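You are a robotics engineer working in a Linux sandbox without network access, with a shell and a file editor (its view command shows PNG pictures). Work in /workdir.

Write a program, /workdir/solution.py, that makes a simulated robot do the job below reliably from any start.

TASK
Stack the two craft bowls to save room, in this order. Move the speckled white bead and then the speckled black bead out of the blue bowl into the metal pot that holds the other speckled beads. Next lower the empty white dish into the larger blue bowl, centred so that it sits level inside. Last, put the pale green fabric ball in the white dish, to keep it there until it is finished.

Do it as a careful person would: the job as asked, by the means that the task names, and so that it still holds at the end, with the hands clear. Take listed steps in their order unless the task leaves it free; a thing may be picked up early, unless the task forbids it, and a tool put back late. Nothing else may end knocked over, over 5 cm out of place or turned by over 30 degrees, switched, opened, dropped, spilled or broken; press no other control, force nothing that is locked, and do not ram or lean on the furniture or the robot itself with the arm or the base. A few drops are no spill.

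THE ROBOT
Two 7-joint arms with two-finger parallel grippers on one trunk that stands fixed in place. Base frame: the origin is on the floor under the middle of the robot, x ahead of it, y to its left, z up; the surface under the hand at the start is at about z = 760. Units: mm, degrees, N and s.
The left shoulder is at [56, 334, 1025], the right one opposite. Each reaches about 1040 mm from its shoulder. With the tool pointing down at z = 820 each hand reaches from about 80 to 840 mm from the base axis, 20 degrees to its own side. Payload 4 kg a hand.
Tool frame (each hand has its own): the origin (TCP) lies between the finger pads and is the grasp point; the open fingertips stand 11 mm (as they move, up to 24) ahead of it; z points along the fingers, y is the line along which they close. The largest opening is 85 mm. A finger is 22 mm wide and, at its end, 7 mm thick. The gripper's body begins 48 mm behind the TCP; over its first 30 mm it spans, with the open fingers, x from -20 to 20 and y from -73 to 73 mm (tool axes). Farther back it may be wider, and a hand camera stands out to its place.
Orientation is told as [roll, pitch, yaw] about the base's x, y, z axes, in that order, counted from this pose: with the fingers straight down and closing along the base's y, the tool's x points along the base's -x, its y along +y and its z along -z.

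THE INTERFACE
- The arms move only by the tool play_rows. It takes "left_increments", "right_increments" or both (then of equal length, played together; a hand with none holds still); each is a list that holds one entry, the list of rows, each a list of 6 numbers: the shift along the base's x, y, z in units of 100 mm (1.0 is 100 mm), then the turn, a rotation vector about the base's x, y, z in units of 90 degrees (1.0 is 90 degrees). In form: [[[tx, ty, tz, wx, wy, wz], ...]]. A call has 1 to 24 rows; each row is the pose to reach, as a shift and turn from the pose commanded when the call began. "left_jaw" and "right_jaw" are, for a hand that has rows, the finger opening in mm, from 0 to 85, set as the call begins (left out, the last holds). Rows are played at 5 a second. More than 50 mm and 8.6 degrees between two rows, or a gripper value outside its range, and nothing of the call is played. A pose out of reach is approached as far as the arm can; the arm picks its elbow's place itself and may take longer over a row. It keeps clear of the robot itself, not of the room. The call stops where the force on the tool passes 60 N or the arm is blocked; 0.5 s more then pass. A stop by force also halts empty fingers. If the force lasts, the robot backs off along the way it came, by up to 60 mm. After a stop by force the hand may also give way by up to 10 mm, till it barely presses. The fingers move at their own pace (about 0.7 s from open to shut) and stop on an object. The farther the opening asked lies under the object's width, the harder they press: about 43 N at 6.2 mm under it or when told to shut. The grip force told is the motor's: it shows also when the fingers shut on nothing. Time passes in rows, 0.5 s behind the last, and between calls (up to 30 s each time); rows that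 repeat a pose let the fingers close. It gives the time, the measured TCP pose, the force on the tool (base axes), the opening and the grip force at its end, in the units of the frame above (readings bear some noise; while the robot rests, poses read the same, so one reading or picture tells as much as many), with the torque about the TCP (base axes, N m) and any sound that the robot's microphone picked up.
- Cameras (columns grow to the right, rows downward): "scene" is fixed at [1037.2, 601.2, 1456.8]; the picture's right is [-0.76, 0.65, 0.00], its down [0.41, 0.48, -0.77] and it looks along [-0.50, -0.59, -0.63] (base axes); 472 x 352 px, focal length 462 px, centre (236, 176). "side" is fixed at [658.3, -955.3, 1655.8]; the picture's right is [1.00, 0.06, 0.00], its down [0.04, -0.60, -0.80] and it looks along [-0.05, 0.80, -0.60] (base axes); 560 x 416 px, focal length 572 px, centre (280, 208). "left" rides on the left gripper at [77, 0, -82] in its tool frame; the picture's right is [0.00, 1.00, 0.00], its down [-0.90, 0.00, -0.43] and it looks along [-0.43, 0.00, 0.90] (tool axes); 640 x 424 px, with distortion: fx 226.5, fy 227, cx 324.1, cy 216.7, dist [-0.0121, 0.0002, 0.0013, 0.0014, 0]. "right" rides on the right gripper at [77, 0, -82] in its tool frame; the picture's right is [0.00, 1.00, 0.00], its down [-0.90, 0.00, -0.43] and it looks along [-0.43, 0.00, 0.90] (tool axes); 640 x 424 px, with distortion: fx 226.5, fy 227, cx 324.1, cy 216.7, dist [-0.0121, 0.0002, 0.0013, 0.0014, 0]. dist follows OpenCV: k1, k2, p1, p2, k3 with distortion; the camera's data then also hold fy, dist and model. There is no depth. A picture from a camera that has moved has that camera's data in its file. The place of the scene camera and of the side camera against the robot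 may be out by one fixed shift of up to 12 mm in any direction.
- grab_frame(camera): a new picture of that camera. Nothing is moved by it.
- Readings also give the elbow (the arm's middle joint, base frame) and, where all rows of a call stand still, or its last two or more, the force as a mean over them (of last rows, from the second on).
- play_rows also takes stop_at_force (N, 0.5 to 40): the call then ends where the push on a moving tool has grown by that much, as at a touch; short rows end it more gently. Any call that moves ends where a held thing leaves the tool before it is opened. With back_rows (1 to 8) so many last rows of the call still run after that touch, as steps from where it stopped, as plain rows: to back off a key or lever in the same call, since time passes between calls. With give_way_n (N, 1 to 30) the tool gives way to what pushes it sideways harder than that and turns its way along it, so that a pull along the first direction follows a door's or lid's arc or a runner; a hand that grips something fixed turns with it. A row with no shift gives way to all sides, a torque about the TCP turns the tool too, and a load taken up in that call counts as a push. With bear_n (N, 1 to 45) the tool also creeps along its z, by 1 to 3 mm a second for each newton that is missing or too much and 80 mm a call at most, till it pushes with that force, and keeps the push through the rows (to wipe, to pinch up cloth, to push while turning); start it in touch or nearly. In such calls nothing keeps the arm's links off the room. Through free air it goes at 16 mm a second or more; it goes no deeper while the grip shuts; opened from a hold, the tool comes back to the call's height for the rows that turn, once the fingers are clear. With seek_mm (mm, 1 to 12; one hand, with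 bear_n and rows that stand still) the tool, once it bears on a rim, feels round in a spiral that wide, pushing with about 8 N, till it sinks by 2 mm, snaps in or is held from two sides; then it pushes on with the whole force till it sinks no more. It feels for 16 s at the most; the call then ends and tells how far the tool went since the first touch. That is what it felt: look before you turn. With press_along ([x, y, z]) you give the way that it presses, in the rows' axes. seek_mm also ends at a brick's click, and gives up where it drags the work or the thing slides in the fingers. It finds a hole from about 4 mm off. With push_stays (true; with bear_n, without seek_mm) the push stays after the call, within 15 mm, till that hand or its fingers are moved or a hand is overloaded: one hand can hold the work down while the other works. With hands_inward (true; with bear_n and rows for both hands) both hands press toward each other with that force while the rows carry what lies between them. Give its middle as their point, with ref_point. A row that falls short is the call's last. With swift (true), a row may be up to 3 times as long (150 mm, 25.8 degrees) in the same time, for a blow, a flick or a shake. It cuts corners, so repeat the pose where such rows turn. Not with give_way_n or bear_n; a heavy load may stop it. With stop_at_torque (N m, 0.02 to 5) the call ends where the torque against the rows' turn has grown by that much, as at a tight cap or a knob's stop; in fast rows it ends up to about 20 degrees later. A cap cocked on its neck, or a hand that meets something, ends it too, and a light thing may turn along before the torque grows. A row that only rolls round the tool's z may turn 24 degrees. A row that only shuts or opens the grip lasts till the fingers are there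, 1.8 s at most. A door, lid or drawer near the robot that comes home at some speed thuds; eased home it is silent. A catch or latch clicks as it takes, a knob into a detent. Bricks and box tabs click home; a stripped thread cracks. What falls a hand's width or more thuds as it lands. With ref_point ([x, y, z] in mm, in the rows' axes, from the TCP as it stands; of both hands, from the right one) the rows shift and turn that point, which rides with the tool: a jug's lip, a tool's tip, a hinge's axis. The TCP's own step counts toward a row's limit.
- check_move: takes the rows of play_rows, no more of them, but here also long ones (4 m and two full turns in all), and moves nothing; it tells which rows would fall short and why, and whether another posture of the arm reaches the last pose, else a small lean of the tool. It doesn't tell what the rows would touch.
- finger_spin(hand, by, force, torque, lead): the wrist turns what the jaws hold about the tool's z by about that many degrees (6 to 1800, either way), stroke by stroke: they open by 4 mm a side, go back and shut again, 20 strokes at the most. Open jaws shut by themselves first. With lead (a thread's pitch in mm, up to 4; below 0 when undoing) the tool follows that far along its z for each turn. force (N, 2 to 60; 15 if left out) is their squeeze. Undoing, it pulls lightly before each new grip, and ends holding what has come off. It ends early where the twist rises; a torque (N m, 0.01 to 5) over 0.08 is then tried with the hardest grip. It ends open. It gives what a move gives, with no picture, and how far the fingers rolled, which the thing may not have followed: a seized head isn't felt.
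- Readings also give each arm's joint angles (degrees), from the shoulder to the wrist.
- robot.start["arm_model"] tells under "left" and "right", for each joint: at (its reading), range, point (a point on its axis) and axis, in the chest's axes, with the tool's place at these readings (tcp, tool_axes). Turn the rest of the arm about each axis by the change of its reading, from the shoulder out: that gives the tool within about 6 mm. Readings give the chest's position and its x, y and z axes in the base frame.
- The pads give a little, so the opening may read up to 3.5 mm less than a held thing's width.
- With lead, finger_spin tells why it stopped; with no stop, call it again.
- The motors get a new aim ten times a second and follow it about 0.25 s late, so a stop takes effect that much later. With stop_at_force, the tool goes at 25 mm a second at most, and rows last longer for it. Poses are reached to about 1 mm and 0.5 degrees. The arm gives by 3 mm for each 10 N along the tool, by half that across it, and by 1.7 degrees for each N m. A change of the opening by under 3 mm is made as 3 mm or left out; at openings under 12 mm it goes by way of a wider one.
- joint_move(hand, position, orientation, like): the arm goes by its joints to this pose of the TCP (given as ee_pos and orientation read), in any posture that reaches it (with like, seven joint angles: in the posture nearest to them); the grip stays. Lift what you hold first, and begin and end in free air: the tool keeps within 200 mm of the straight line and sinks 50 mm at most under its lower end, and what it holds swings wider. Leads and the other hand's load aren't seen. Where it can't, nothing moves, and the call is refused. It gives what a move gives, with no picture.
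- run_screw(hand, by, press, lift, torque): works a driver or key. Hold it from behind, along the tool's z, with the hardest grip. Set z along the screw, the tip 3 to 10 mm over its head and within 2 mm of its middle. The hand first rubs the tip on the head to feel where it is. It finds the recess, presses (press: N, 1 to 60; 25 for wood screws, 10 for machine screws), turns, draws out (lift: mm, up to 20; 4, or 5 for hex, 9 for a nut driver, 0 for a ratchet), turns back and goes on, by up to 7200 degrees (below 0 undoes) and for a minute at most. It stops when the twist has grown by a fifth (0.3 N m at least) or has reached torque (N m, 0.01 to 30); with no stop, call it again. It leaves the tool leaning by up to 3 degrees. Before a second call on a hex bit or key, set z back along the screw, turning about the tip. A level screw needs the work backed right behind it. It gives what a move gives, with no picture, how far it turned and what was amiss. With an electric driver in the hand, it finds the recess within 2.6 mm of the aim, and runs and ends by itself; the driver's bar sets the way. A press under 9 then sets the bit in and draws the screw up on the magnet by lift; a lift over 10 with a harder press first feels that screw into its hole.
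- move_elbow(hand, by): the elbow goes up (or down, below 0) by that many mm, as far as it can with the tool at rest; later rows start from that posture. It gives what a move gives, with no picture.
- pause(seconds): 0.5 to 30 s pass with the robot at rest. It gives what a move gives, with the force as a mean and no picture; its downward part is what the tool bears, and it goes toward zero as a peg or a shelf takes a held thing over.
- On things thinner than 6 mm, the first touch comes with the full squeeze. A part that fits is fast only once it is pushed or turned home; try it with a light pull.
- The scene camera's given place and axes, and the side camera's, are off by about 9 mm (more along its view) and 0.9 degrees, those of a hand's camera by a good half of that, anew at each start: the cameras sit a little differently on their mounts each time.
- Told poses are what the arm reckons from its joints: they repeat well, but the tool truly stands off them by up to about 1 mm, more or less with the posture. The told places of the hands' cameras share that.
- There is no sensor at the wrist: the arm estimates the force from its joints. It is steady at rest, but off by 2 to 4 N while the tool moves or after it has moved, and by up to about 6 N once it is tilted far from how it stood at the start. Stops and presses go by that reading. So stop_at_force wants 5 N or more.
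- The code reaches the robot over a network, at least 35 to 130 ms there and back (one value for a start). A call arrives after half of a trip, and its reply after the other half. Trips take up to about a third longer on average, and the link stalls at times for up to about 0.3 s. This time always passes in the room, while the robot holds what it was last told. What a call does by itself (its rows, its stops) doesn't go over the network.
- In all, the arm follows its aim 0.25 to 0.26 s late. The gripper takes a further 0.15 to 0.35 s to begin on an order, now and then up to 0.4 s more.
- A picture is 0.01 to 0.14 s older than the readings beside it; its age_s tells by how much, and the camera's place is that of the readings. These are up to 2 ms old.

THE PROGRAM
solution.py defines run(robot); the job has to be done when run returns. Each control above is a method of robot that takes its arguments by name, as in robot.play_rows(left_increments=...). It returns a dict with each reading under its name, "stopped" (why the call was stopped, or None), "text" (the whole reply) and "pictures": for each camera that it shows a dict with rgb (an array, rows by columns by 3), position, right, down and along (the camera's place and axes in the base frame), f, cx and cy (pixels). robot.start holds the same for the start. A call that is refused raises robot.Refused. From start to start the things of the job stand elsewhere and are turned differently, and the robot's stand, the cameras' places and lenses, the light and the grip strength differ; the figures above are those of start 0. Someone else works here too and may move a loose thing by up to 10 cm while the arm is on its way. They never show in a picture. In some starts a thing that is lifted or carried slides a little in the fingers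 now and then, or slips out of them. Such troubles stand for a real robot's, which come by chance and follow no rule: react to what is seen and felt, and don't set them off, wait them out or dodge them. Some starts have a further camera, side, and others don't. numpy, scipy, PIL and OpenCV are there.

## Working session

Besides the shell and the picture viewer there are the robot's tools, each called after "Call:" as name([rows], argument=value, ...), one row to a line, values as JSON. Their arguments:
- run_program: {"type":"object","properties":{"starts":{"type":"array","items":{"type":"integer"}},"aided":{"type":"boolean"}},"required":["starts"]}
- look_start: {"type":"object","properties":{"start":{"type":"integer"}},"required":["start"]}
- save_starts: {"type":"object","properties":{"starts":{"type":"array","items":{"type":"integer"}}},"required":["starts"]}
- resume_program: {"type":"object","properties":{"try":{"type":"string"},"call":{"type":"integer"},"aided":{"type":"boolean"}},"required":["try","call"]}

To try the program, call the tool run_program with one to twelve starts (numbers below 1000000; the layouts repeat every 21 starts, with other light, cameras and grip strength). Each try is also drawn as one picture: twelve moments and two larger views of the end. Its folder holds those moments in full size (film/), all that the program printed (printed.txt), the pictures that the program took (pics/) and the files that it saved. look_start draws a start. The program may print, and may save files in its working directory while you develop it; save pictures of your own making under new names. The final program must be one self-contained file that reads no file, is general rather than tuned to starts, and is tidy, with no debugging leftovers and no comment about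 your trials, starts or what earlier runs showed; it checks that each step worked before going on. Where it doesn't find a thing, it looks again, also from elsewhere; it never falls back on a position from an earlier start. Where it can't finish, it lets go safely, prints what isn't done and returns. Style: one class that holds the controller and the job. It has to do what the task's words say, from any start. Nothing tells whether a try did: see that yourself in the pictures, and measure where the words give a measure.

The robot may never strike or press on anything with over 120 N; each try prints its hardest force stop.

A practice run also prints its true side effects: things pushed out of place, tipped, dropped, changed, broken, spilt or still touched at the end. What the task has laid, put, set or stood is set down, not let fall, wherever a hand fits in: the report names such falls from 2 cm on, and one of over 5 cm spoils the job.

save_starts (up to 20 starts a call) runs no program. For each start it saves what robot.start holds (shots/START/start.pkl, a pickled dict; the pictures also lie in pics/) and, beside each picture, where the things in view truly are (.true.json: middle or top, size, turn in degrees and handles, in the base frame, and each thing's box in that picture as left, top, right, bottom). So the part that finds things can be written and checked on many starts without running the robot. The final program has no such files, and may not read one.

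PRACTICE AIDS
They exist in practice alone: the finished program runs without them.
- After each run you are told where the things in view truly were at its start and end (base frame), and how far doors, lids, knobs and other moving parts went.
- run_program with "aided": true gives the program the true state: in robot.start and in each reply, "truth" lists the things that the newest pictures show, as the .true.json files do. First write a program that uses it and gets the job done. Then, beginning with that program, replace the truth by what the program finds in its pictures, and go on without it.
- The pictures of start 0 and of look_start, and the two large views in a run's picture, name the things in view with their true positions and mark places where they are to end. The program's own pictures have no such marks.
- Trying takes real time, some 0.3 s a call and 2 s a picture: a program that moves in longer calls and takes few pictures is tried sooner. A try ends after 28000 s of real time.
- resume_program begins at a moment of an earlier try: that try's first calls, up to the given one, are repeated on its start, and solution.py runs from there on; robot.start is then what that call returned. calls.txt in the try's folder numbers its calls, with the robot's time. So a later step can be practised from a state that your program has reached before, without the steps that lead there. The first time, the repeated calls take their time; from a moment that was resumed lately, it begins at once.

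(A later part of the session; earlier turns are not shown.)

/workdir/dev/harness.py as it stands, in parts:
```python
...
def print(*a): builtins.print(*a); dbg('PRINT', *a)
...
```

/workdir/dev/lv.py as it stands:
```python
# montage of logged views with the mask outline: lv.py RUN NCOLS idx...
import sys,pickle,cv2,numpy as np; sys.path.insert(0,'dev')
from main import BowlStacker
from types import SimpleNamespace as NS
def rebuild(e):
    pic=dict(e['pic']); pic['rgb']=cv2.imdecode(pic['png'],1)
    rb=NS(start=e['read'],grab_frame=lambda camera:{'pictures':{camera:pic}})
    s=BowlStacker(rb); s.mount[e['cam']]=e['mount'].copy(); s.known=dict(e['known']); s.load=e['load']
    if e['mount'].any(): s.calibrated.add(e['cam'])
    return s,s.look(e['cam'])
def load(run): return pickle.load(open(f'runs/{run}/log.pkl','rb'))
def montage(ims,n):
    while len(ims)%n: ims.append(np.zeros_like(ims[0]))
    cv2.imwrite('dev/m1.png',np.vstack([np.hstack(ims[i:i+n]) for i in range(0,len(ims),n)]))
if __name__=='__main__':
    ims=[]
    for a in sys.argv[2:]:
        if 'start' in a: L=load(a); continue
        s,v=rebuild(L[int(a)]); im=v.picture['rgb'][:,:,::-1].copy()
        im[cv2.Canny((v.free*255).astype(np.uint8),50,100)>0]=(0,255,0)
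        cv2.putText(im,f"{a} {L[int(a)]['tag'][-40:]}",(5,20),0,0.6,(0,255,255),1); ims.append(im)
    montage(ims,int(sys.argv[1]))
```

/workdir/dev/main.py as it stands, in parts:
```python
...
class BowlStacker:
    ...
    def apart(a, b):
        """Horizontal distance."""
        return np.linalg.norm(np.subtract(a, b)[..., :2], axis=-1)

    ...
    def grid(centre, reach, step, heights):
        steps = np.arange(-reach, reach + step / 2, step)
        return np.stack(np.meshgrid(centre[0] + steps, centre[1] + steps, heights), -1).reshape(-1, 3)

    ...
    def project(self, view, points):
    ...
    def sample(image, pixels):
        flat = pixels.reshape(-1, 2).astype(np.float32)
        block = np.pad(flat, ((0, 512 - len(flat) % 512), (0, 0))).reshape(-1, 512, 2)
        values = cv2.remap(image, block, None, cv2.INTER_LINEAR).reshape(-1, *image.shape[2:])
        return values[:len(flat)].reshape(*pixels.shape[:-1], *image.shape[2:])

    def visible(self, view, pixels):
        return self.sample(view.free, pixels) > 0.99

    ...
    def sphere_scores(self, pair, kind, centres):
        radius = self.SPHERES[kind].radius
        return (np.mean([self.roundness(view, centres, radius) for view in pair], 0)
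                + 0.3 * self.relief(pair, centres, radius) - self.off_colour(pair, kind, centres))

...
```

View /workdir/runs/012_start15/film.png

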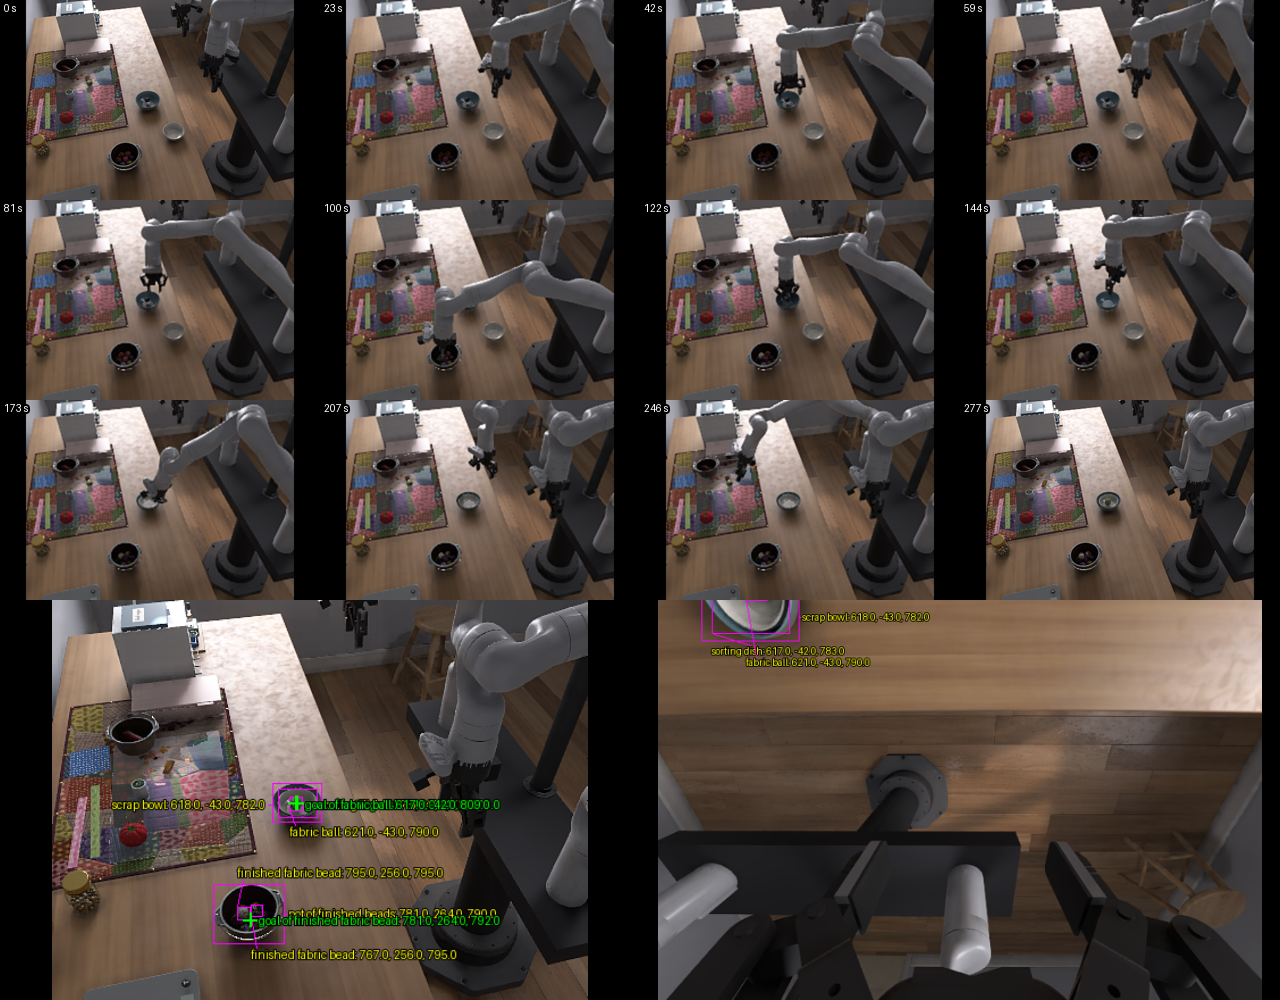

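```bash
cd /workdir && python3 dev/lv.py 2 012_start15 75 76 77 78 && python3 - <<'E'
import pickle,sys
sys.path.insert(0,'dev')
L=pickle.load(open('runs/012_start15/log.pkl','rb'))
for i in (74,76,78,79,80,81):
    for t in L[i]['truth']:
        if 'thimble' in t['name'] or 'ball' in t['name'] or 'scrap' in t['name'] and 'bowl' not in t['name']: print(i,{k:v for k,v in t.items() if k not in('box','boxes')})
E
ls runs/012_start15/film
```

```text
74 {'name': 'fabric ball', 'centre': [905.0, -270.0, 781.0], 'size': [34.0, 36.0, 30.0], 'yaw': -90.0, 'tilt': 0, 'foot_top_z': [766.0, 796.0]}
74 {'name': 'stray fabric scrap', 'centre': [884.0, -309.0, 766.0], 'corners': [[890.0, -307.0, 766.0], [878.0, -295.0, 766.0], [877.0, -317.0, 766.0], [889.0, -318.0, 766.0]], 'top_z': 766.0, 'own_corners': [[878.0, -295.0, 766.0], [877.0, -317.0, 766.0], [889.0, -318.0, 766.0], [890.0, -307.0, 766.0]], 'lies_open': 1.0}
74 {'name': 'leather thimble', 'centre': [916.0, -325.0, 772.0], 'size': [46.0, 25.0, 12.0], 'yaw': -82.0, 'tilt': 0, 'foot_top_z': [766.0, 778.0]}
74 {'name': 'fabric scrap', 'centre': [930.0, -369.0, 766.0], 'corners': [[936.0, -370.0, 766.0], [932.0, -365.0, 766.0], [927.0, -368.0, 766.0], [927.0, -373.0, 766.0]], 'top_z': 766.0, 'own_corners': [[927.0, -368.0, 766.0], [927.0, -373.0, 766.0], [936.0, -370.0, 766.0], [932.0, -365.0, 766.0]], 'lies_open': 1.0}
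74 {'name': 'fabric scrap', 'centre': [930.0, -376.0, 766.0], 'corners': [[935.0, -370.0, 767.0], [927.0, -371.0, 766.0], [925.0, -381.0, 766.0], [932.0, -384.0, 766.0]], 'top_z': 767.0, 'own_corners': [[927.0, -371.0, 766.0], [925.0, -381.0, 766.0], [932.0, -384.0, 766.0], [935.0, -370.0, 767.0]], 'lies_open': 1.0}
74 {'name': 'fabric scrap', 'centre': [938.0, -364.0, 766.0], 'corners': [[940.0, -368.0, 766.0], [942.0, -359.0, 766.0], [935.0, -360.0, 766.0], [935.0, -369.0, 766.0]], 'top_z': 766.0, 'own_corners': [[935.0, -360.0, 766.0], [935.0, -369.0, 766.0], [940.0, -368.0, 766.0], [942.0, -359.0, 766.0]], 'lies_open': 1.0}
74 {'name': 'fabric scrap', 'centre': [952.0, -337.0, 766.0], 'corners': [[958.0, -340.0, 766.0], [948.0, -330.0, 766.0], [948.0, -342.0, 766.0], [958.0, -340.0, 766.0]], 'top_z': 766.0, 'own_corners': [[948.0, -330.0, 766.0], [948.0, -342.0, 766.0], [958.0, -340.0, 766.0], [958.0, -340.0, 766.0]], 'lies_open': 1.0}
74 {'name': 'fabric scrap', 'centre': [957.0, -336.0, 766.0], 'corners': [[962.0, -339.0, 767.0], [959.0, -334.0, 766.0], [953.0, -333.0, 766.0], [956.0, -340.0, 766.0]], 'top_z': 767.0, 'own_corners': [[953.0, -333.0, 766.0], [956.0, -340.0, 766.0], [962.0, -339.0, 767.0], [959.0, -334.0, 766.0]], 'lies_open': 1.0}
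74 {'name': 'fabric scrap', 'centre': [948.0, -358.0, 766.0], 'corners': [[953.0, -362.0, 766.0], [952.0, -352.0, 766.0], [943.0, -357.0, 766.0], [943.0, -363.0, 766.0]], 'top_z': 766.0, 'own_corners': [[943.0, -357.0, 766.0], [943.0, -363.0, 766.0], [953.0, -362.0, 766.0], [952.0, -352.0, 766.0]], 'lies_open': 1.0}
74 {'name': 'fabric scrap', 'centre': [935.0, -381.0, 766.0], 'corners': [[939.0, -377.0, 766.0], [933.0, -377.0, 767.0], [931.0, -385.0, 766.0], [937.0, -386.0, 766.0]], 'top_z': 767.0, 'own_corners': [[933.0, -377.0, 767.0], [931.0, -385.0, 766.0], [937.0, -386.0, 766.0], [939.0, -377.0, 766.0]], 'lies_open': 1.0}
76 {'name': 'fabric ball', 'centre': [905.0, -270.0, 781.0], 'size': [34.0, 36.0, 30.0], 'yaw': -90.0, 'tilt': 0, 'foot_top_z': [766.0, 796.0]}
76 {'name': 'stray fabric scrap', 'centre': [884.0, -309.0, 766.0], 'corners': [[890.0, -307.0, 766.0], [878.0, -295.0, 766.0], [877.0, -317.0, 766.0], [889.0, -318.0, 766.0]], 'top_z': 766.0, 'own_corners': [[878.0, -295.0, 766.0], [877.0, -317.0, 766.0], [889.0, -318.0, 766.0], [890.0, -307.0, 766.0]], 'lies_open': 1.0}
76 {'name': 'leather thimble', 'centre': [916.0, -325.0, 772.0], 'size': [46.0, 25.0, 12.0], 'yaw': -82.0, 'tilt': 0, 'foot_top_z': [766.0, 778.0]}
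76 {'name': 'stray fabric scrap', 'centre': [960.0, -224.0, 766.0], 'corners': [[978.0, -230.0, 766.0], [949.0, -219.0, 766.0], [946.0, -225.0, 766.0], [978.0, -230.0, 766.0]], 'top_z': 766.0, 'own_corners': [[949.0, -219.0, 766.0], [946.0, -225.0, 766.0], [978.0, -230.0, 766.0], [967.0, -221.0, 766.0]], 'lies_open': 1.0}
76 {'name': 'fabric scrap', 'centre': [952.0, -337.0, 766.0], 'corners': [[958.0, -340.0, 766.0], [948.0, -330.0, 766.0], [948.0, -342.0, 766.0], [958.0, -340.0, 766.0]], 'top_z': 766.0, 'own_corners': [[948.0, -330.0, 766.0], [948.0, -342.0, 766.0], [958.0, -340.0, 766.0], [958.0, -340.0, 766.0]], 'lies_open': 1.0}
76 {'name': 'fabric scrap', 'centre': [957.0, -336.0, 766.0], 'corners': [[962.0, -339.0, 767.0], [959.0, -334.0, 766.0], [953.0, -333.0, 766.0], [956.0, -340.0, 766.0]], 'top_z': 767.0, 'own_corners': [[953.0, -333.0, 766.0], [956.0, -340.0, 766.0], [962.0, -339.0, 767.0], [959.0, -334.0, 766.0]], 'lies_open': 1.0}
76 {'name': 'fabric scrap', 'centre': [930.0, -369.0, 766.0], 'corners': [[936.0, -370.0, 766.0], [932.0, -365.0, 766.0], [927.0, -368.0, 766.0], [927.0, -373.0, 766.0]], 'top_z': 766.0, 'own_corners': [[927.0, -368.0, 766.0], [927.0, -373.0, 766.0], [936.0, -370.0, 766.0], [932.0, -365.0, 766.0]], 'lies_open': 1.0}
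76 {'name': 'fabric scrap', 'centre': [938.0, -364.0, 766.0], 'corners': [[940.0, -368.0, 766.0], [942.0, -359.0, 766.0], [935.0, -360.0, 766.0], [935.0, -369.0, 766.0]], 'top_z': 766.0, 'own_corners': [[935.0, -360.0, 766.0], [935.0, -369.0, 766.0], [940.0, -368.0, 766.0], [942.0, -359.0, 766.0]], 'lies_open': 1.0}
76 {'name': 'fabric scrap', 'centre': [962.0, -335.0, 766.0], 'corners': [[966.0, -330.0, 766.0], [962.0, -330.0, 766.0], [958.0, -336.0, 766.0], [963.0, -342.0, 766.0]], 'top_z': 766.0, 'own_corners': [[962.0, -330.0, 766.0], [958.0, -336.0, 766.0], [963.0, -342.0, 766.0], [966.0, -330.0, 766.0]], 'lies_open': 1.0}
76 {'name': 'fabric scrap', 'centre': [930.0, -376.0, 766.0], 'corners': [[935.0, -370.0, 767.0], [927.0, -371.0, 766.0], [925.0, -381.0, 766.0], [932.0, -384.0, 766.0]], 'top_z': 767.0, 'own_corners': [[927.0, -371.0, 766.0], [925.0, -381.0, 766.0], [932.0, -384.0, 766.0], [935.0, -370.0, 767.0]], 'lies_open': 1.0}
78 {'name': 'fabric ball', 'centre': [905.0, -270.0, 781.0], 'size': [34.0, 36.0, 30.0], 'yaw': -90.0, 'tilt': 0, 'foot_top_z': [766.0, 796.0]}
78 {'name': 'stray fabric scrap', 'centre': [884.0, -309.0, 766.0], 'corners': [[890.0, -307.0, 766.0], [878.0, -295.0, 766.0], [877.0, -317.0, 766.0], [889.0, -318.0, 766.0]], 'top_z': 766.0, 'own_corners': [[878.0, -295.0, 766.0], [877.0, -317.0, 766.0], [889.0, -318.0, 766.0], [890.0, -307.0, 766.0]], 'lies_open': 1.0}
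78 {'name': 'leather thimble', 'centre': [916.0, -325.0, 772.0], 'size': [46.0, 25.0, 12.0], 'yaw': -82.0, 'tilt': 0, 'foot_top_z': [766.0, 778.0]}
78 {'name': 'stray fabric scrap', 'centre': [960.0, -224.0, 766.0], 'corners': [[978.0, -230.0, 766.0], [949.0, -219.0, 766.0], [946.0, -225.0, 766.0], [978.0, -230.0, 766.0]], 'top_z': 766.0, 'own_corners': [[949.0, -219.0, 766.0], [946.0, -225.0, 766.0], [978.0, -230.0, 766.0], [967.0, -221.0, 766.0]], 'lies_open': 1.0}
78 {'name': 'fabric scrap', 'centre': [952.0, -337.0, 766.0], 'corners': [[958.0, -340.0, 766.0], [948.0, -330.0, 766.0], [948.0, -342.0, 766.0], [958.0, -340.0, 766.0]], 'top_z': 766.0, 'own_corners': [[948.0, -330.0, 766.0], [948.0, -342.0, 766.0], [958.0, -340.0, 766.0], [958.0, -340.0, 766.0]], 'lies_open': 1.0}
78 {'name': 'fabric scrap', 'centre': [957.0, -336.0, 766.0], 'corners': [[962.0, -339.0, 767.0], [959.0, -334.0, 766.0], [953.0, -333.0, 766.0], [956.0, -340.0, 766.0]], 'top_z': 767.0, 'own_corners': [[953.0, -333.0, 766.0], [956.0, -340.0, 766.0], [962.0, -339.0, 767.0], [959.0, -334.0, 766.0]], 'lies_open': 1.0}
78 {'name': 'fabric scrap', 'centre': [930.0, -369.0, 766.0], 'corners': [[936.0, -370.0, 766.0], [932.0, -365.0, 766.0], [927.0, -368.0, 766.0], [927.0, -373.0, 766.0]], 'top_z': 766.0, 'own_corners': [[927.0, -368.0, 766.0], [927.0, -373.0, 766.0], [936.0, -370.0, 766.0], [932.0, -365.0, 766.0]], 'lies_open': 1.0}
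78 {'name': 'fabric scrap', 'centre': [938.0, -364.0, 766.0], 'corners': [[940.0, -368.0, 766.0], [942.0, -359.0, 766.0], [935.0, -360.0, 766.0], [935.0, -369.0, 766.0]], 'top_z': 766.0, 'own_corners': [[935.0, -360.0, 766.0], [935.0, -369.0, 766.0], [940.0, -368.0, 766.0], [942.0, -359.0, 766.0]], 'lies_open': 1.0}
78 {'name': 'fabric scrap', 'centre': [962.0, -335.0, 766.0], 'corners': [[966.0, -330.0, 766.0], [962.0, -330.0, 766.0], [958.0, -336.0, 766.0], [963.0, -342.0, 766.0]], 'top_z': 766.0, 'own_corners': [[962.0, -330.0, 766.0], [958.0, -336.0, 766.0], [963.0, -342.0, 766.0], [966.0, -330.0, 766.0]], 'lies_open': 1.0}
79 {'name': 'fabric ball', 'centre': [623.0, -43.0, 867.0], 'size': [34.0, 36.0, 30.0], 'yaw': -70.0, 'tilt': 51, 'foot_top_z': [838.0, 896.0]}
79 {'name': 'stray fabric scrap', 'centre': [884.0, -310.0, 766.0], 'corners': [[890.0, -307.0, 766.0], [878.0, -295.0, 766.0], [877.0, -317.0, 766.0], [889.0, -318.0, 766.0]], 'top_z': 766.0, 'own_corners': [[878.0, -295.0, 766.0], [877.0, -317.0, 766.0], [889.0, -318.0, 766.0], [890.0, -307.0, 766.0]], 'lies_open': 1.0}
80 {'name': 'fabric ball', 'centre': [621.0, -43.0, 790.0], 'size': [34.0, 36.0, 30.0], 'yaw': -69.0, 'tilt': 55, 'foot_top_z': [762.0, 819.0]}
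80 {'name': 'stray fabric scrap', 'centre': [884.0, -310.0, 766.0], 'corners': [[890.0, -307.0, 766.0], [878.0, -295.0, 766.0], [877.0, -317.0, 766.0], [889.0, -318.0, 766.0]], 'top_z': 766.0, 'own_corners': [[878.0, -295.0, 766.0], [877.0, -317.0, 766.0], [889.0, -318.0, 766.0], [890.0, -307.0, 766.0]], 'lies_open': 1.0}
80 {'name': 'leather thimble', 'centre': [935.0, -282.0, 770.0], 'size': [46.0, 25.0, 12.0], 'yaw': 71.0, 'tilt': 169, 'foot_top_z': [759.0, 780.0]}
80 {'name': 'stray fabric scrap', 'centre': [960.0, -224.0, 766.0], 'corners': [[978.0, -230.0, 766.0], [949.0, -219.0, 766.0], [946.0, -225.0, 766.0], [978.0, -230.0, 766.0]], 'top_z': 766.0, 'own_corners': [[949.0, -219.0, 766.0], [946.0, -225.0, 766.0], [978.0, -230.0, 766.0], [967.0, -221.0, 766.0]], 'lies_open': 1.0}
81 {'name': 'fabric ball', 'centre': [621.0, -43.0, 790.0], 'size': [34.0, 36.0, 30.0], 'yaw': -69.0, 'tilt': 55, 'foot_top_z': [762.0, 819.0]}
00_0s.png
01_23s.png
02_42s.png
03_59s.png
04_81s.png
05_100s.png
06_122s.png
07_144s.png
08_173s.png
09_207s.png
10_246s.png
11_277s.png
```

View /workdir/dev/m1.png

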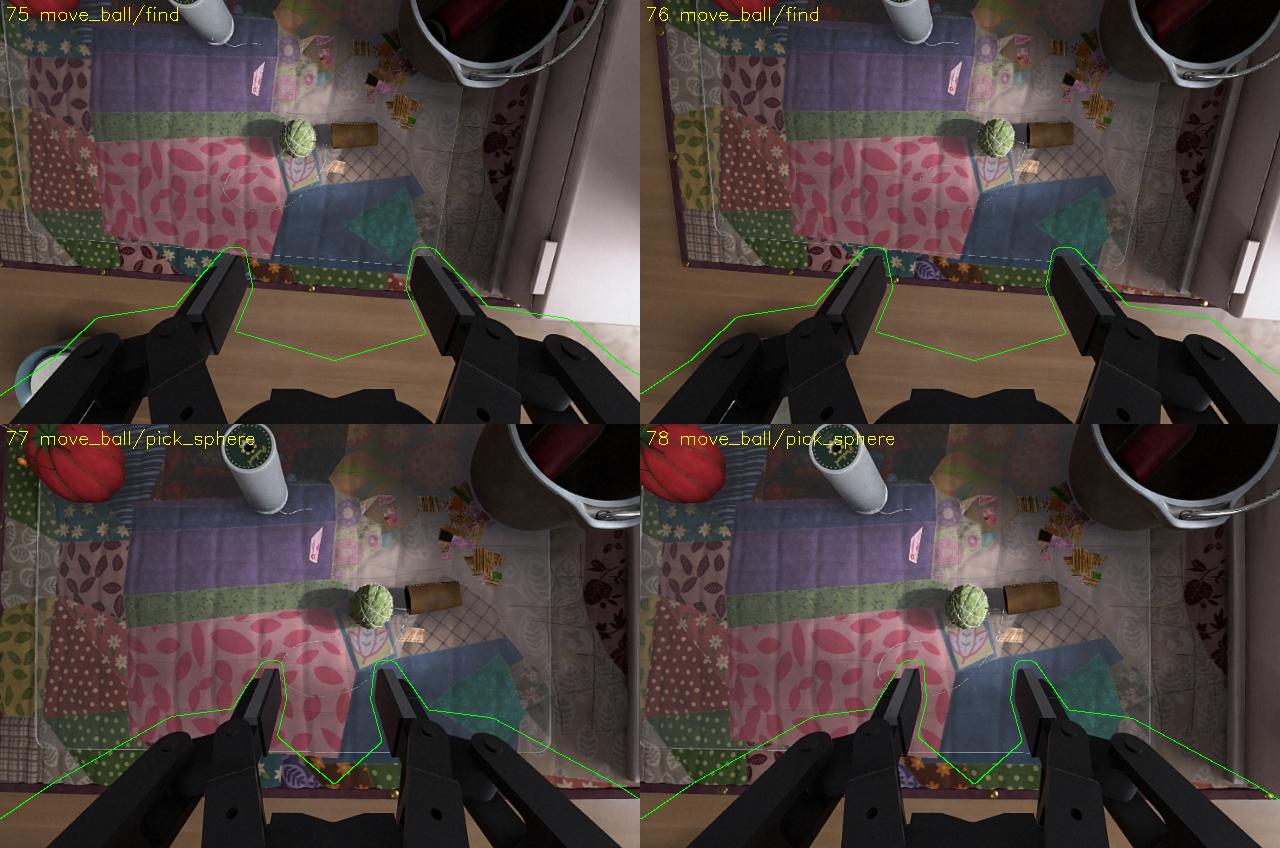

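```bash
cd /workdir && grep -B4 -A2 "PRINT Trying" runs/012_start20/dbg.txt | cut -c1-170; echo; for s in 010_start3 010_start11 012_start15 012_start16 012_start17 012_start20 012_start100; do echo == $s; grep -A9 "fit bowl" runs/$s/dbg.txt | grep -A8 "s0.[345]" | grep -v "^#\|vessel" | cut -c1-150 | head -7; done; grep -h "sphere ball \[" runs/01*/dbg.txt | awk '{print}' | cut -c1-90
```

```text
   158.9 mv left [529.4 379.9 801.8] to [530.5 380.1 803.1] w18.3 g0.1 F[-0.4, -1.1, -1.4] j[-22  41  -4 101 -28  42  20] 
   160.7 mv left [529.5 379.9 802.1] to [530.5 380.1 803.1] w4.3 g23.7 F[-0.6, -1.4, -0.6] j[-22  41  -4 101 -28  42  20] 
   161.6 mv left [529.5 380.1 813.9] to [530.5 380.1 815.1] w4.3 g23.2 F[-0.5, -2.3, -4.1] j[-22  40  -3 101 -27  44  19] 
   163.8 mv left [529.9 379.9 883. ] to [530.5 380.1 884. ] w0.0 g18.6 F[-0.9, -1.0, -1.6] j[-21  33  -2  98 -25  54  15] stopped in row 7 (left hand): the held thing lef
PRINT Trying again: the dish slipped out of the fingers.
#47 166.9 move_dish/find
      T sorting dish ([533.0, 371.0, 776.0], 0)

== 010_start3
   fit bowl [570.   -0.9 804. ] [0. 0. 0.] m0.93 s0.50 err [0.  0.1 0.5] 
   167.7 mv left [552.8  46.4 852.7] to [553.4  45.7 853.9] w6.0 g20.5 F[0.8, 2.3, 0.3] j[ 11  39 -14  97 -19  30 -25] 
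   169.9 mv left [553.6  45.5 816. ] to [553.4  45.7 815.9] w6.0 g20.7 F[1.3, 0.4, 3.2] j[ 10  43 -15  99 -19  25 -23] 
   171.3 mv left [553.3  45.3 815.6] to [553.4  45.7 815.9] w9.6 g0.1 F[0.2, -0.8, 3.4] j[ 10  43 -15  99 -19  25 -23] 
      T sorting dish ([569.0, 8.0, 783.0], 0)
      T scrap bowl ([570.0, 9.0, 782.0], 0)
== 010_start11
   fit bowl [570.2   0.2 802.7] [0. 0. 0.] m1.00 s0.53 err [ 0.2  0.2 -0.8] 
   164.3 mv left [553.5  46.1 852. ] to [553.4  45.5 851.9] w6.2 g25.8 F[-0.6, 0.0, 1.0] j[ 16  39  -7  94 -23  36 -24] 
   166.6 mv left [554.1  45.  816. ] to [553.4  45.5 813.9] w6.2 g25.0 F[-1.6, 0.3, 3.8] j[ 15  43  -9  95 -24  31 -22] 
   168.0 mv left [553.7  45.  815.4] to [553.4  45.5 813.9] w9.8 g0.0 F[-0.9, -0.6, 4.2] j[ 15  43  -9  96 -24  31 -21] 
      T sorting dish ([571.0, 7.0, 783.0], 0)
      T scrap bowl ([570.0, 8.0, 782.0], 0)
== 012_start15
   fit bowl [620.9 -51.6 802.7] [0. 0. 0.] m1.00 s0.50 err [ 0.9 -1.6 -0.8] 
   165.5 mv left [603.2  -6.7 850.7] to [603.9  -6.5 850.8] w6.0 g33.2 F[-0.5, -1.0, -1.4] j[ 25  45   1  81 -26  41 -26] 
   167.8 mv left [603.4  -7.5 815.6] to [603.9  -6.5 812.8] w6.0 g33.4 F[-1.5, -2.2, 3.3] j[ 24  48   0  83 -27  36 -24] 
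   169.5 mv left [603.4  -7.1 816.5] to [603.9  -6.5 812.8] w9.5 g0.0 F[-1.3, -2.6, 1.5] j[ 24  48   0  82 -27  37 -24] 
      T sorting dish ([617.0, -42.0, 783.0], 0)
      T scrap bowl ([618.0, -43.0, 782.0], 0)
== 012_start16
--
   fit bowl [520.6 -49.9 803.5] [0. 0. 0.] m0.98 s0.51 err [ 0.6  0.1 -0. ] 
   150.0 mv left [503.6  -3.  857.7] to [503.5  -3.6 857.6] w6.4 g43.0 F[-2.3, -1.8, -0.7] j[ 21  36 -12  98 -10  31 -42] 
   152.3 mv left [502.6  -2.6 824.5] to [503.5  -3.6 819.6] w6.4 g43.1 F[-1.9, 0.0, 2.4] j[ 21  40 -13 100 -11  26 -41] stopped in row 3 (left hand): 
   153.6 mv left [502.8  -2.7 825.1] to [502.6  -2.6 824.5] w9.9 g0.0 F[-2.7, -0.9, 3.5] j[ 21  40 -13 100 -11  26 -41] 
      T sorting dish ([521.0, -51.0, 783.0], 0)
== 012_start17
   fit bowl [570.8 -49.3 804. ] [0. 0. 0.] m0.95 s0.50 err [0.8 0.7 0.5] 
   198.6 mv left [552.7  -2.4 855.5] to [553.7  -2.8 856. ] w6.5 g42.9 F[1.7, 1.1, 0.1] j[ 26  39  -1  93 -24  33 -28] 
   200.9 mv left [552.3  -2.4 818.9] to [553.7  -2.8 818. ] w6.5 g43.4 F[-0.1, 0.3, 3.8] j[ 25  42  -3  94 -26  28 -25] 
   203.1 mv left [552.1  -2.5 818.4] to [553.7  -2.8 818. ] w9.6 g0.1 F[-0.3, -0.8, 3.4] j[ 25  43  -3  94 -26  28 -25] 
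      T sorting dish ([572.0, -40.0, 783.0], 0)
      T scrap bowl ([570.0, -42.0, 782.0], 0)
== 012_start20
   fit bowl [571.5  -1.3 803.6] [0. 0. 0.] m1.00 s0.52 err [ 1.5 -0.3  0.1] 
   193.6 mv left [553.   45.6 854.4] to [553.7  45.4 854.3] w6.4 g26.0 F[-0.9, -2.1, -2.6] j[ 15  38  -5  97 -33  34 -13] 
   196.0 mv left [554.   44.9 819.2] to [553.7  45.4 816.3] w6.4 g25.4 F[-0.9, -2.2, 0.6] j[ 14  42  -7  98 -34  29 -10] stopped in row 3 (left hand):
   197.3 mv left [553.9  44.8 819.7] to [554.   44.9 819.2] w9.6 g0.0 F[-1.8, -1.8, 1.9] j[ 14  42  -7  98 -34  29 -10] 
      T sorting dish ([572.0, 7.0, 783.0], 0)
      T scrap bowl ([571.0, 6.0, 782.0], 0)
== 012_start100
--
   fit bowl [520.7 -48.9 803.9] [0. 0. 0.] m0.95 s0.51 err [0.7 1.1 0.4] 
   157.7 mv left [501.6  -2.4 857.4] to [503.2  -2.6 858. ] w6.3 g27.8 F[-0.3, -0.6, -2.8] j[ 26  36  -5  99 -19  32 -35] 
   160.1 mv left [502.5  -1.9 825.2] to [503.2  -2.6 820. ] w6.3 g27.3 F[0.5, -1.1, -1.1] j[ 26  39  -6 100 -20  27 -33] stopped in row 3 (left hand):
   161.6 mv left [502.6  -2.1 825.5] to [502.5  -1.9 825.2] w9.6 g0.0 F[1.7, -2.6, -1.0] j[ 26  39  -6 100 -20  27 -33] 
      T sorting dish ([522.0, -50.0, 783.0], 0)
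   sphere ball [ 857.  -227.   772.7] sc0.98 oc0.00 err [ 2.  -7.  -8.3]
   sphere ball [ 857.  -219.   778.7] sc0.97 oc0.00 err [ 2.   1.  -2.3]
   sphere ball [ 856.  -220.   778.7] sc0.99 oc0.00 err [ 1.   0.  -2.3]
   sphere ball [559.6   4.9 784.7] sc1.00 oc0.00 err [-0.4  0.9 -4.3]
   sphere ball [ 860.  -227.   772.7] sc0.98 oc0.01 err [ 5.  -7.  -8.3]
   sphere ball [ 856.  -220.   778.7] sc0.99 oc0.00 err [ 1.   0.  -2.3]
   sphere ball [ 856.  -220.   778.7] sc1.07 oc0.00 err [ 1.   0.  -2.3]
   sphere ball [573.3   2.5 783.5] sc0.96 oc0.00 err [-0.7 -0.5 -6.5]
   sphere ball [ 856.  -221.   778.7] sc0.92 oc0.13 err [ 1.  -1.  -2.3]
   sphere ball [ 856.  -220.   778.7] sc1.03 oc0.00 err [ 1.   0.  -2.3]
   sphere ball [ 856.  -220.   778.7] sc1.04 oc0.00 err [ 1.   0.  -2.3]
   sphere ball [572.5   5.4 784.1] sc1.03 oc0.00 err [-0.5 -0.6 -5.9]
   sphere ball [ 805.  -269.   778.7] sc0.90 oc0.00 err [ 0.   0.  -2.3]
   sphere ball [ 804.  -268.   778.7] sc1.00 oc0.00 err [-1.   1.  -2.3]
   sphere ball [ 804.  -268.   778.7] sc1.03 oc0.00 err [-1.   1.  -2.3]
   sphere ball [510.6 -51.  783.6] sc1.02 oc0.00 err [-3.4  1.  -5.4]
   sphere ball [ 904.  -269.   778.7] sc0.98 oc0.00 err [-1.   1.  -2.3]
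   sphere ball [ 906.  -269.   772.7] sc0.97 oc0.00 err [ 1.   1.  -8.3]
   sphere ball [ 906.  -269.   772.7] sc1.03 oc0.00 err [ 1.   1.  -8.3]
   sphere ball [619.6 -44.2 780.6] sc0.99 oc0.00 err [-1.4 -1.2 -9.4]
   sphere ball [ 806.  -267.   778.7] sc0.88 oc0.00 err [ 1.   3.  -2.3]
   sphere ball [ 806.  -268.   778.7] sc0.98 oc0.00 err [ 1.   2.  -2.3]
   sphere ball [ 806.  -268.   778.7] sc1.04 oc0.00 err [ 1.   2.  -2.3]
   sphere ball [513.1 -49.4 784.2] sc0.97 oc0.00 err [-0.9  2.6 -4.8]
   sphere ball [ 856.  -269.   778.7] sc0.94 oc0.00 err [ 1.   1.  -2.3]
   sphere ball [ 855.  -270.   778.7] sc0.99 oc0.00 err [ 0.   0.  -2.3]
   sphere ball [ 855.  -269.   778.7] sc0.98 oc0.00 err [ 0.   1.  -2.3]
   sphere ball [560.4 -42.9 782.4] sc1.02 oc0.00 err [-1.6  0.1 -6.6]
   sphere ball [ 856.  -222.   778.7] sc0.91 oc0.15 err [ 1.  -2.  -2.3]
   sphere ball [ 856.  -220.   778.7] sc1.01 oc0.00 err [ 1.   0.  -2.3]
   sphere ball [ 856.  -220.   778.7] sc1.00 oc0.00 err [ 1.   0.  -2.3]
   sphere ball [573.2  -4.  783.8] sc0.95 oc0.00 err [-0.8 -1.  -6.2]
   sphere ball [ 857.  -221.   778.7] sc1.05 oc0.00 err [ 2.  -1.  -2.3]
   sphere ball [ 855.  -219.   778.7] sc1.01 oc0.00 err [ 0.   1.  -2.3]
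   sphere ball [ 856.  -220.   778.7] sc1.06 oc0.00 err [ 1.   0.  -2.3]
   sphere ball [566.6  -1.5 784.2] sc0.99 oc0.00 err [-0.4 -1.5 -5.8]
```

```bash
cd /workdir && cat > dev/t10.py <<'E'
# free-height refinement of spheres
import sys,glob,numpy as np; sys.path.insert(0,'dev')
from lv import *
np.set_printoptions(precision=1,suppress=True,linewidth=200)
for run in sorted(glob.glob('runs/01[02]_*')):
    run=run[5:]; L=load(run); out=[]
    for i,e in enumerate(L[:-1]):
        if e['tag'].endswith('pick_sphere') and L[i+1]['tag']==e['tag']:
            kind='ball' if 'ball' in e['tag'] else ('black bead' if len(out) else 'white bead')
            res=[]
            for j in (i-2,i):
                s,a=rebuild(L[j]); s,b=rebuild(L[j+1]); s2,_=rebuild(L[i]); c=s2.known[kind]
                g=s.grid(c,3,1,np.arange(765,792,1.5)+0.2); sc=s.sphere_scores([a,b],kind,g); res.append(g[sc.argmax(),2])
            out.append((kind[0:2],np.array(res)))
    print(run,*[f'{k}{r}' for k,r in out])
E
python3 dev/t10.py
```

```text
010_start10 wh[781.7 784.7] bl[783.2 784.7] ba[783.2 783.2]
010_start11 wh[783.2 783.2] bl[783.2 781.7] ba[780.2 780.2]
010_start3 wh[780.2 784.7] bl[786.2 784.7] ba[778.7 778.7]
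012_start100 wh[781.7 781.7] bl[783.2 783.2] ba[780.2 778.7]
012_start15 wh[780.2 783.2] bl[781.7 781.7] ba[777.2 778.7]
012_start16 wh[781.7 780.2] bl[783.2 783.2] ba[783.2 780.2]
012_start17 wh[784.7 786.2] bl[786.2 783.2] ba[778.7 780.2]
012_start19 wh[783.2 783.2] bl[784.7 786.2] ba[781.7 781.7]
012_start20 wh[780.2 783.2] bl[783.2 781.7] ba[781.7 780.2]
```

```bash
cd /workdir && cat > dev/t11.py <<'E'
# plane sweep round the ball
import sys,glob,numpy as np,time; sys.path.insert(0,'dev')
from lv import *
np.set_printoptions(precision=1,suppress=True,linewidth=200)
def sweep(s,pair,centre):
    heights=np.arange(754,835,3.0)
    pts=s.grid(centre,70,1.5,heights); n=int(round(np.sqrt(len(pts)/len(heights)))); pts=pts.reshape(n,n,len(heights),3)
    px=[s.project(v,pts) for v in pair]
    col=[s.sample(v.log,p) for v,p in zip(pair,px)]
    d=col[0]-col[1]; d-=np.median(d[:,:,3],(0,1))
    cost=cv2.blur((d**2).sum(-1),(5,5))
    seen=(s.visible(pair[0],px[0])&s.visible(pair[1],px[1]))
    cost[~seen]=9
    floor=cost[...,heights<770].min(-1); best=cost.argmin(-1); low=cost.min(-1)
    raised=(floor>4*low+0.01)&(floor<8)
    ring=(s.apart(pts[:,:,0],centre)>25)&(s.apart(pts[:,:,0],centre)<50)
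    prof=np.log(cost[ring][:,:8]+0.002).mean(0)
    return col[0][:,:,4],raised,heights[best],prof,heights
ims=[]
for run in sorted(glob.glob('runs/01[02]_*')):
    run=run[5:]; L=load(run)
    for i,e in enumerate(L[:-1]):
        if e['tag']=='move_ball/pick_sphere' and L[i+1]['tag']==e['tag']:
            for j in (i-2,i):
                s,a=rebuild(L[j]); s,b=rebuild(L[j+1]); s2,_=rebuild(L[i]); c=s2.known['ball']
                t=time.time(); im,r,h,prof,hs=sweep(s,[a,b],c); print(run,hs[prof.argmin()],(prof-prof.min())*10,round(time.time()-t,2))
                im=np.clip((np.exp(im)-12)*1.4,0,255).astype(np.uint8)[...,::-1].copy()
                im[r]=cv2.applyColorMap(np.clip((h-760)*4,0,255).astype(np.uint8),cv2.COLORMAP_JET)[r]
                ims.append(cv2.resize(im,None,fx=2.2,fy=2.2,interpolation=0))
montage(ims,6)
E
python3 dev/t11.py
```

```text
010_start10 763.0 [11.3  7.9  3.8  0.   1.2  4.8  8.4 11.6] 0.05
010_start10 766.0 [11.9  8.9  5.3  1.3  0.   2.9  6.4  9.7] 0.04
010_start11 763.0 [11.9  8.2  3.8  0.   1.8  5.8  9.7 12.9] 0.04
010_start11 763.0 [10.4  6.9  2.8  0.   2.   5.6  8.9 12. ] 0.04
010_start3 763.0 [10.6  7.3  3.2  0.   1.7  5.2  8.7 11.7] 0.04
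010_start3 763.0 [8.8 5.8 2.5 0.  1.1 4.  7.  9.9] 0.04
012_start100 763.0 [ 8.3  5.   1.1  0.   2.7  6.   9.  11.6] 0.04
012_start100 760.0 [ 6.3  3.   0.   0.2  2.4  5.   7.7 10. ] 0.03
012_start15 760.0 [ 8.   3.   0.   3.4  7.8 11.6 14.5 16.8] 0.04
012_start15 760.0 [ 9.   4.4  0.   1.   5.   8.8 12.  14.7] 0.04
012_start16 766.0 [13.9 10.9  6.8  2.   0.   4.1  8.6 12.2] 0.03
012_start16 766.0 [12.4  9.3  5.3  0.9  0.   3.3  7.4 10.9] 0.04
012_start17 763.0 [10.8  7.   2.6  0.   2.8  6.9 10.5 13.4] 0.03
012_start17 763.0 [ 8.3  4.9  1.2  0.   2.4  5.9  8.9 11.5] 0.03
012_start19 763.0 [10.8  7.2  3.   0.   2.3  6.   9.4 12.4] 0.03
012_start19 763.0 [10.1  7.   3.3  0.   0.5  3.9  7.4 10.5] 0.03
012_start20 763.0 [11.7  8.2  4.   0.   1.1  5.   9.  12.2] 0.04
012_start20 763.0 [10.3  7.2  3.6  0.   0.   3.   6.4  9.5] 0.03
```

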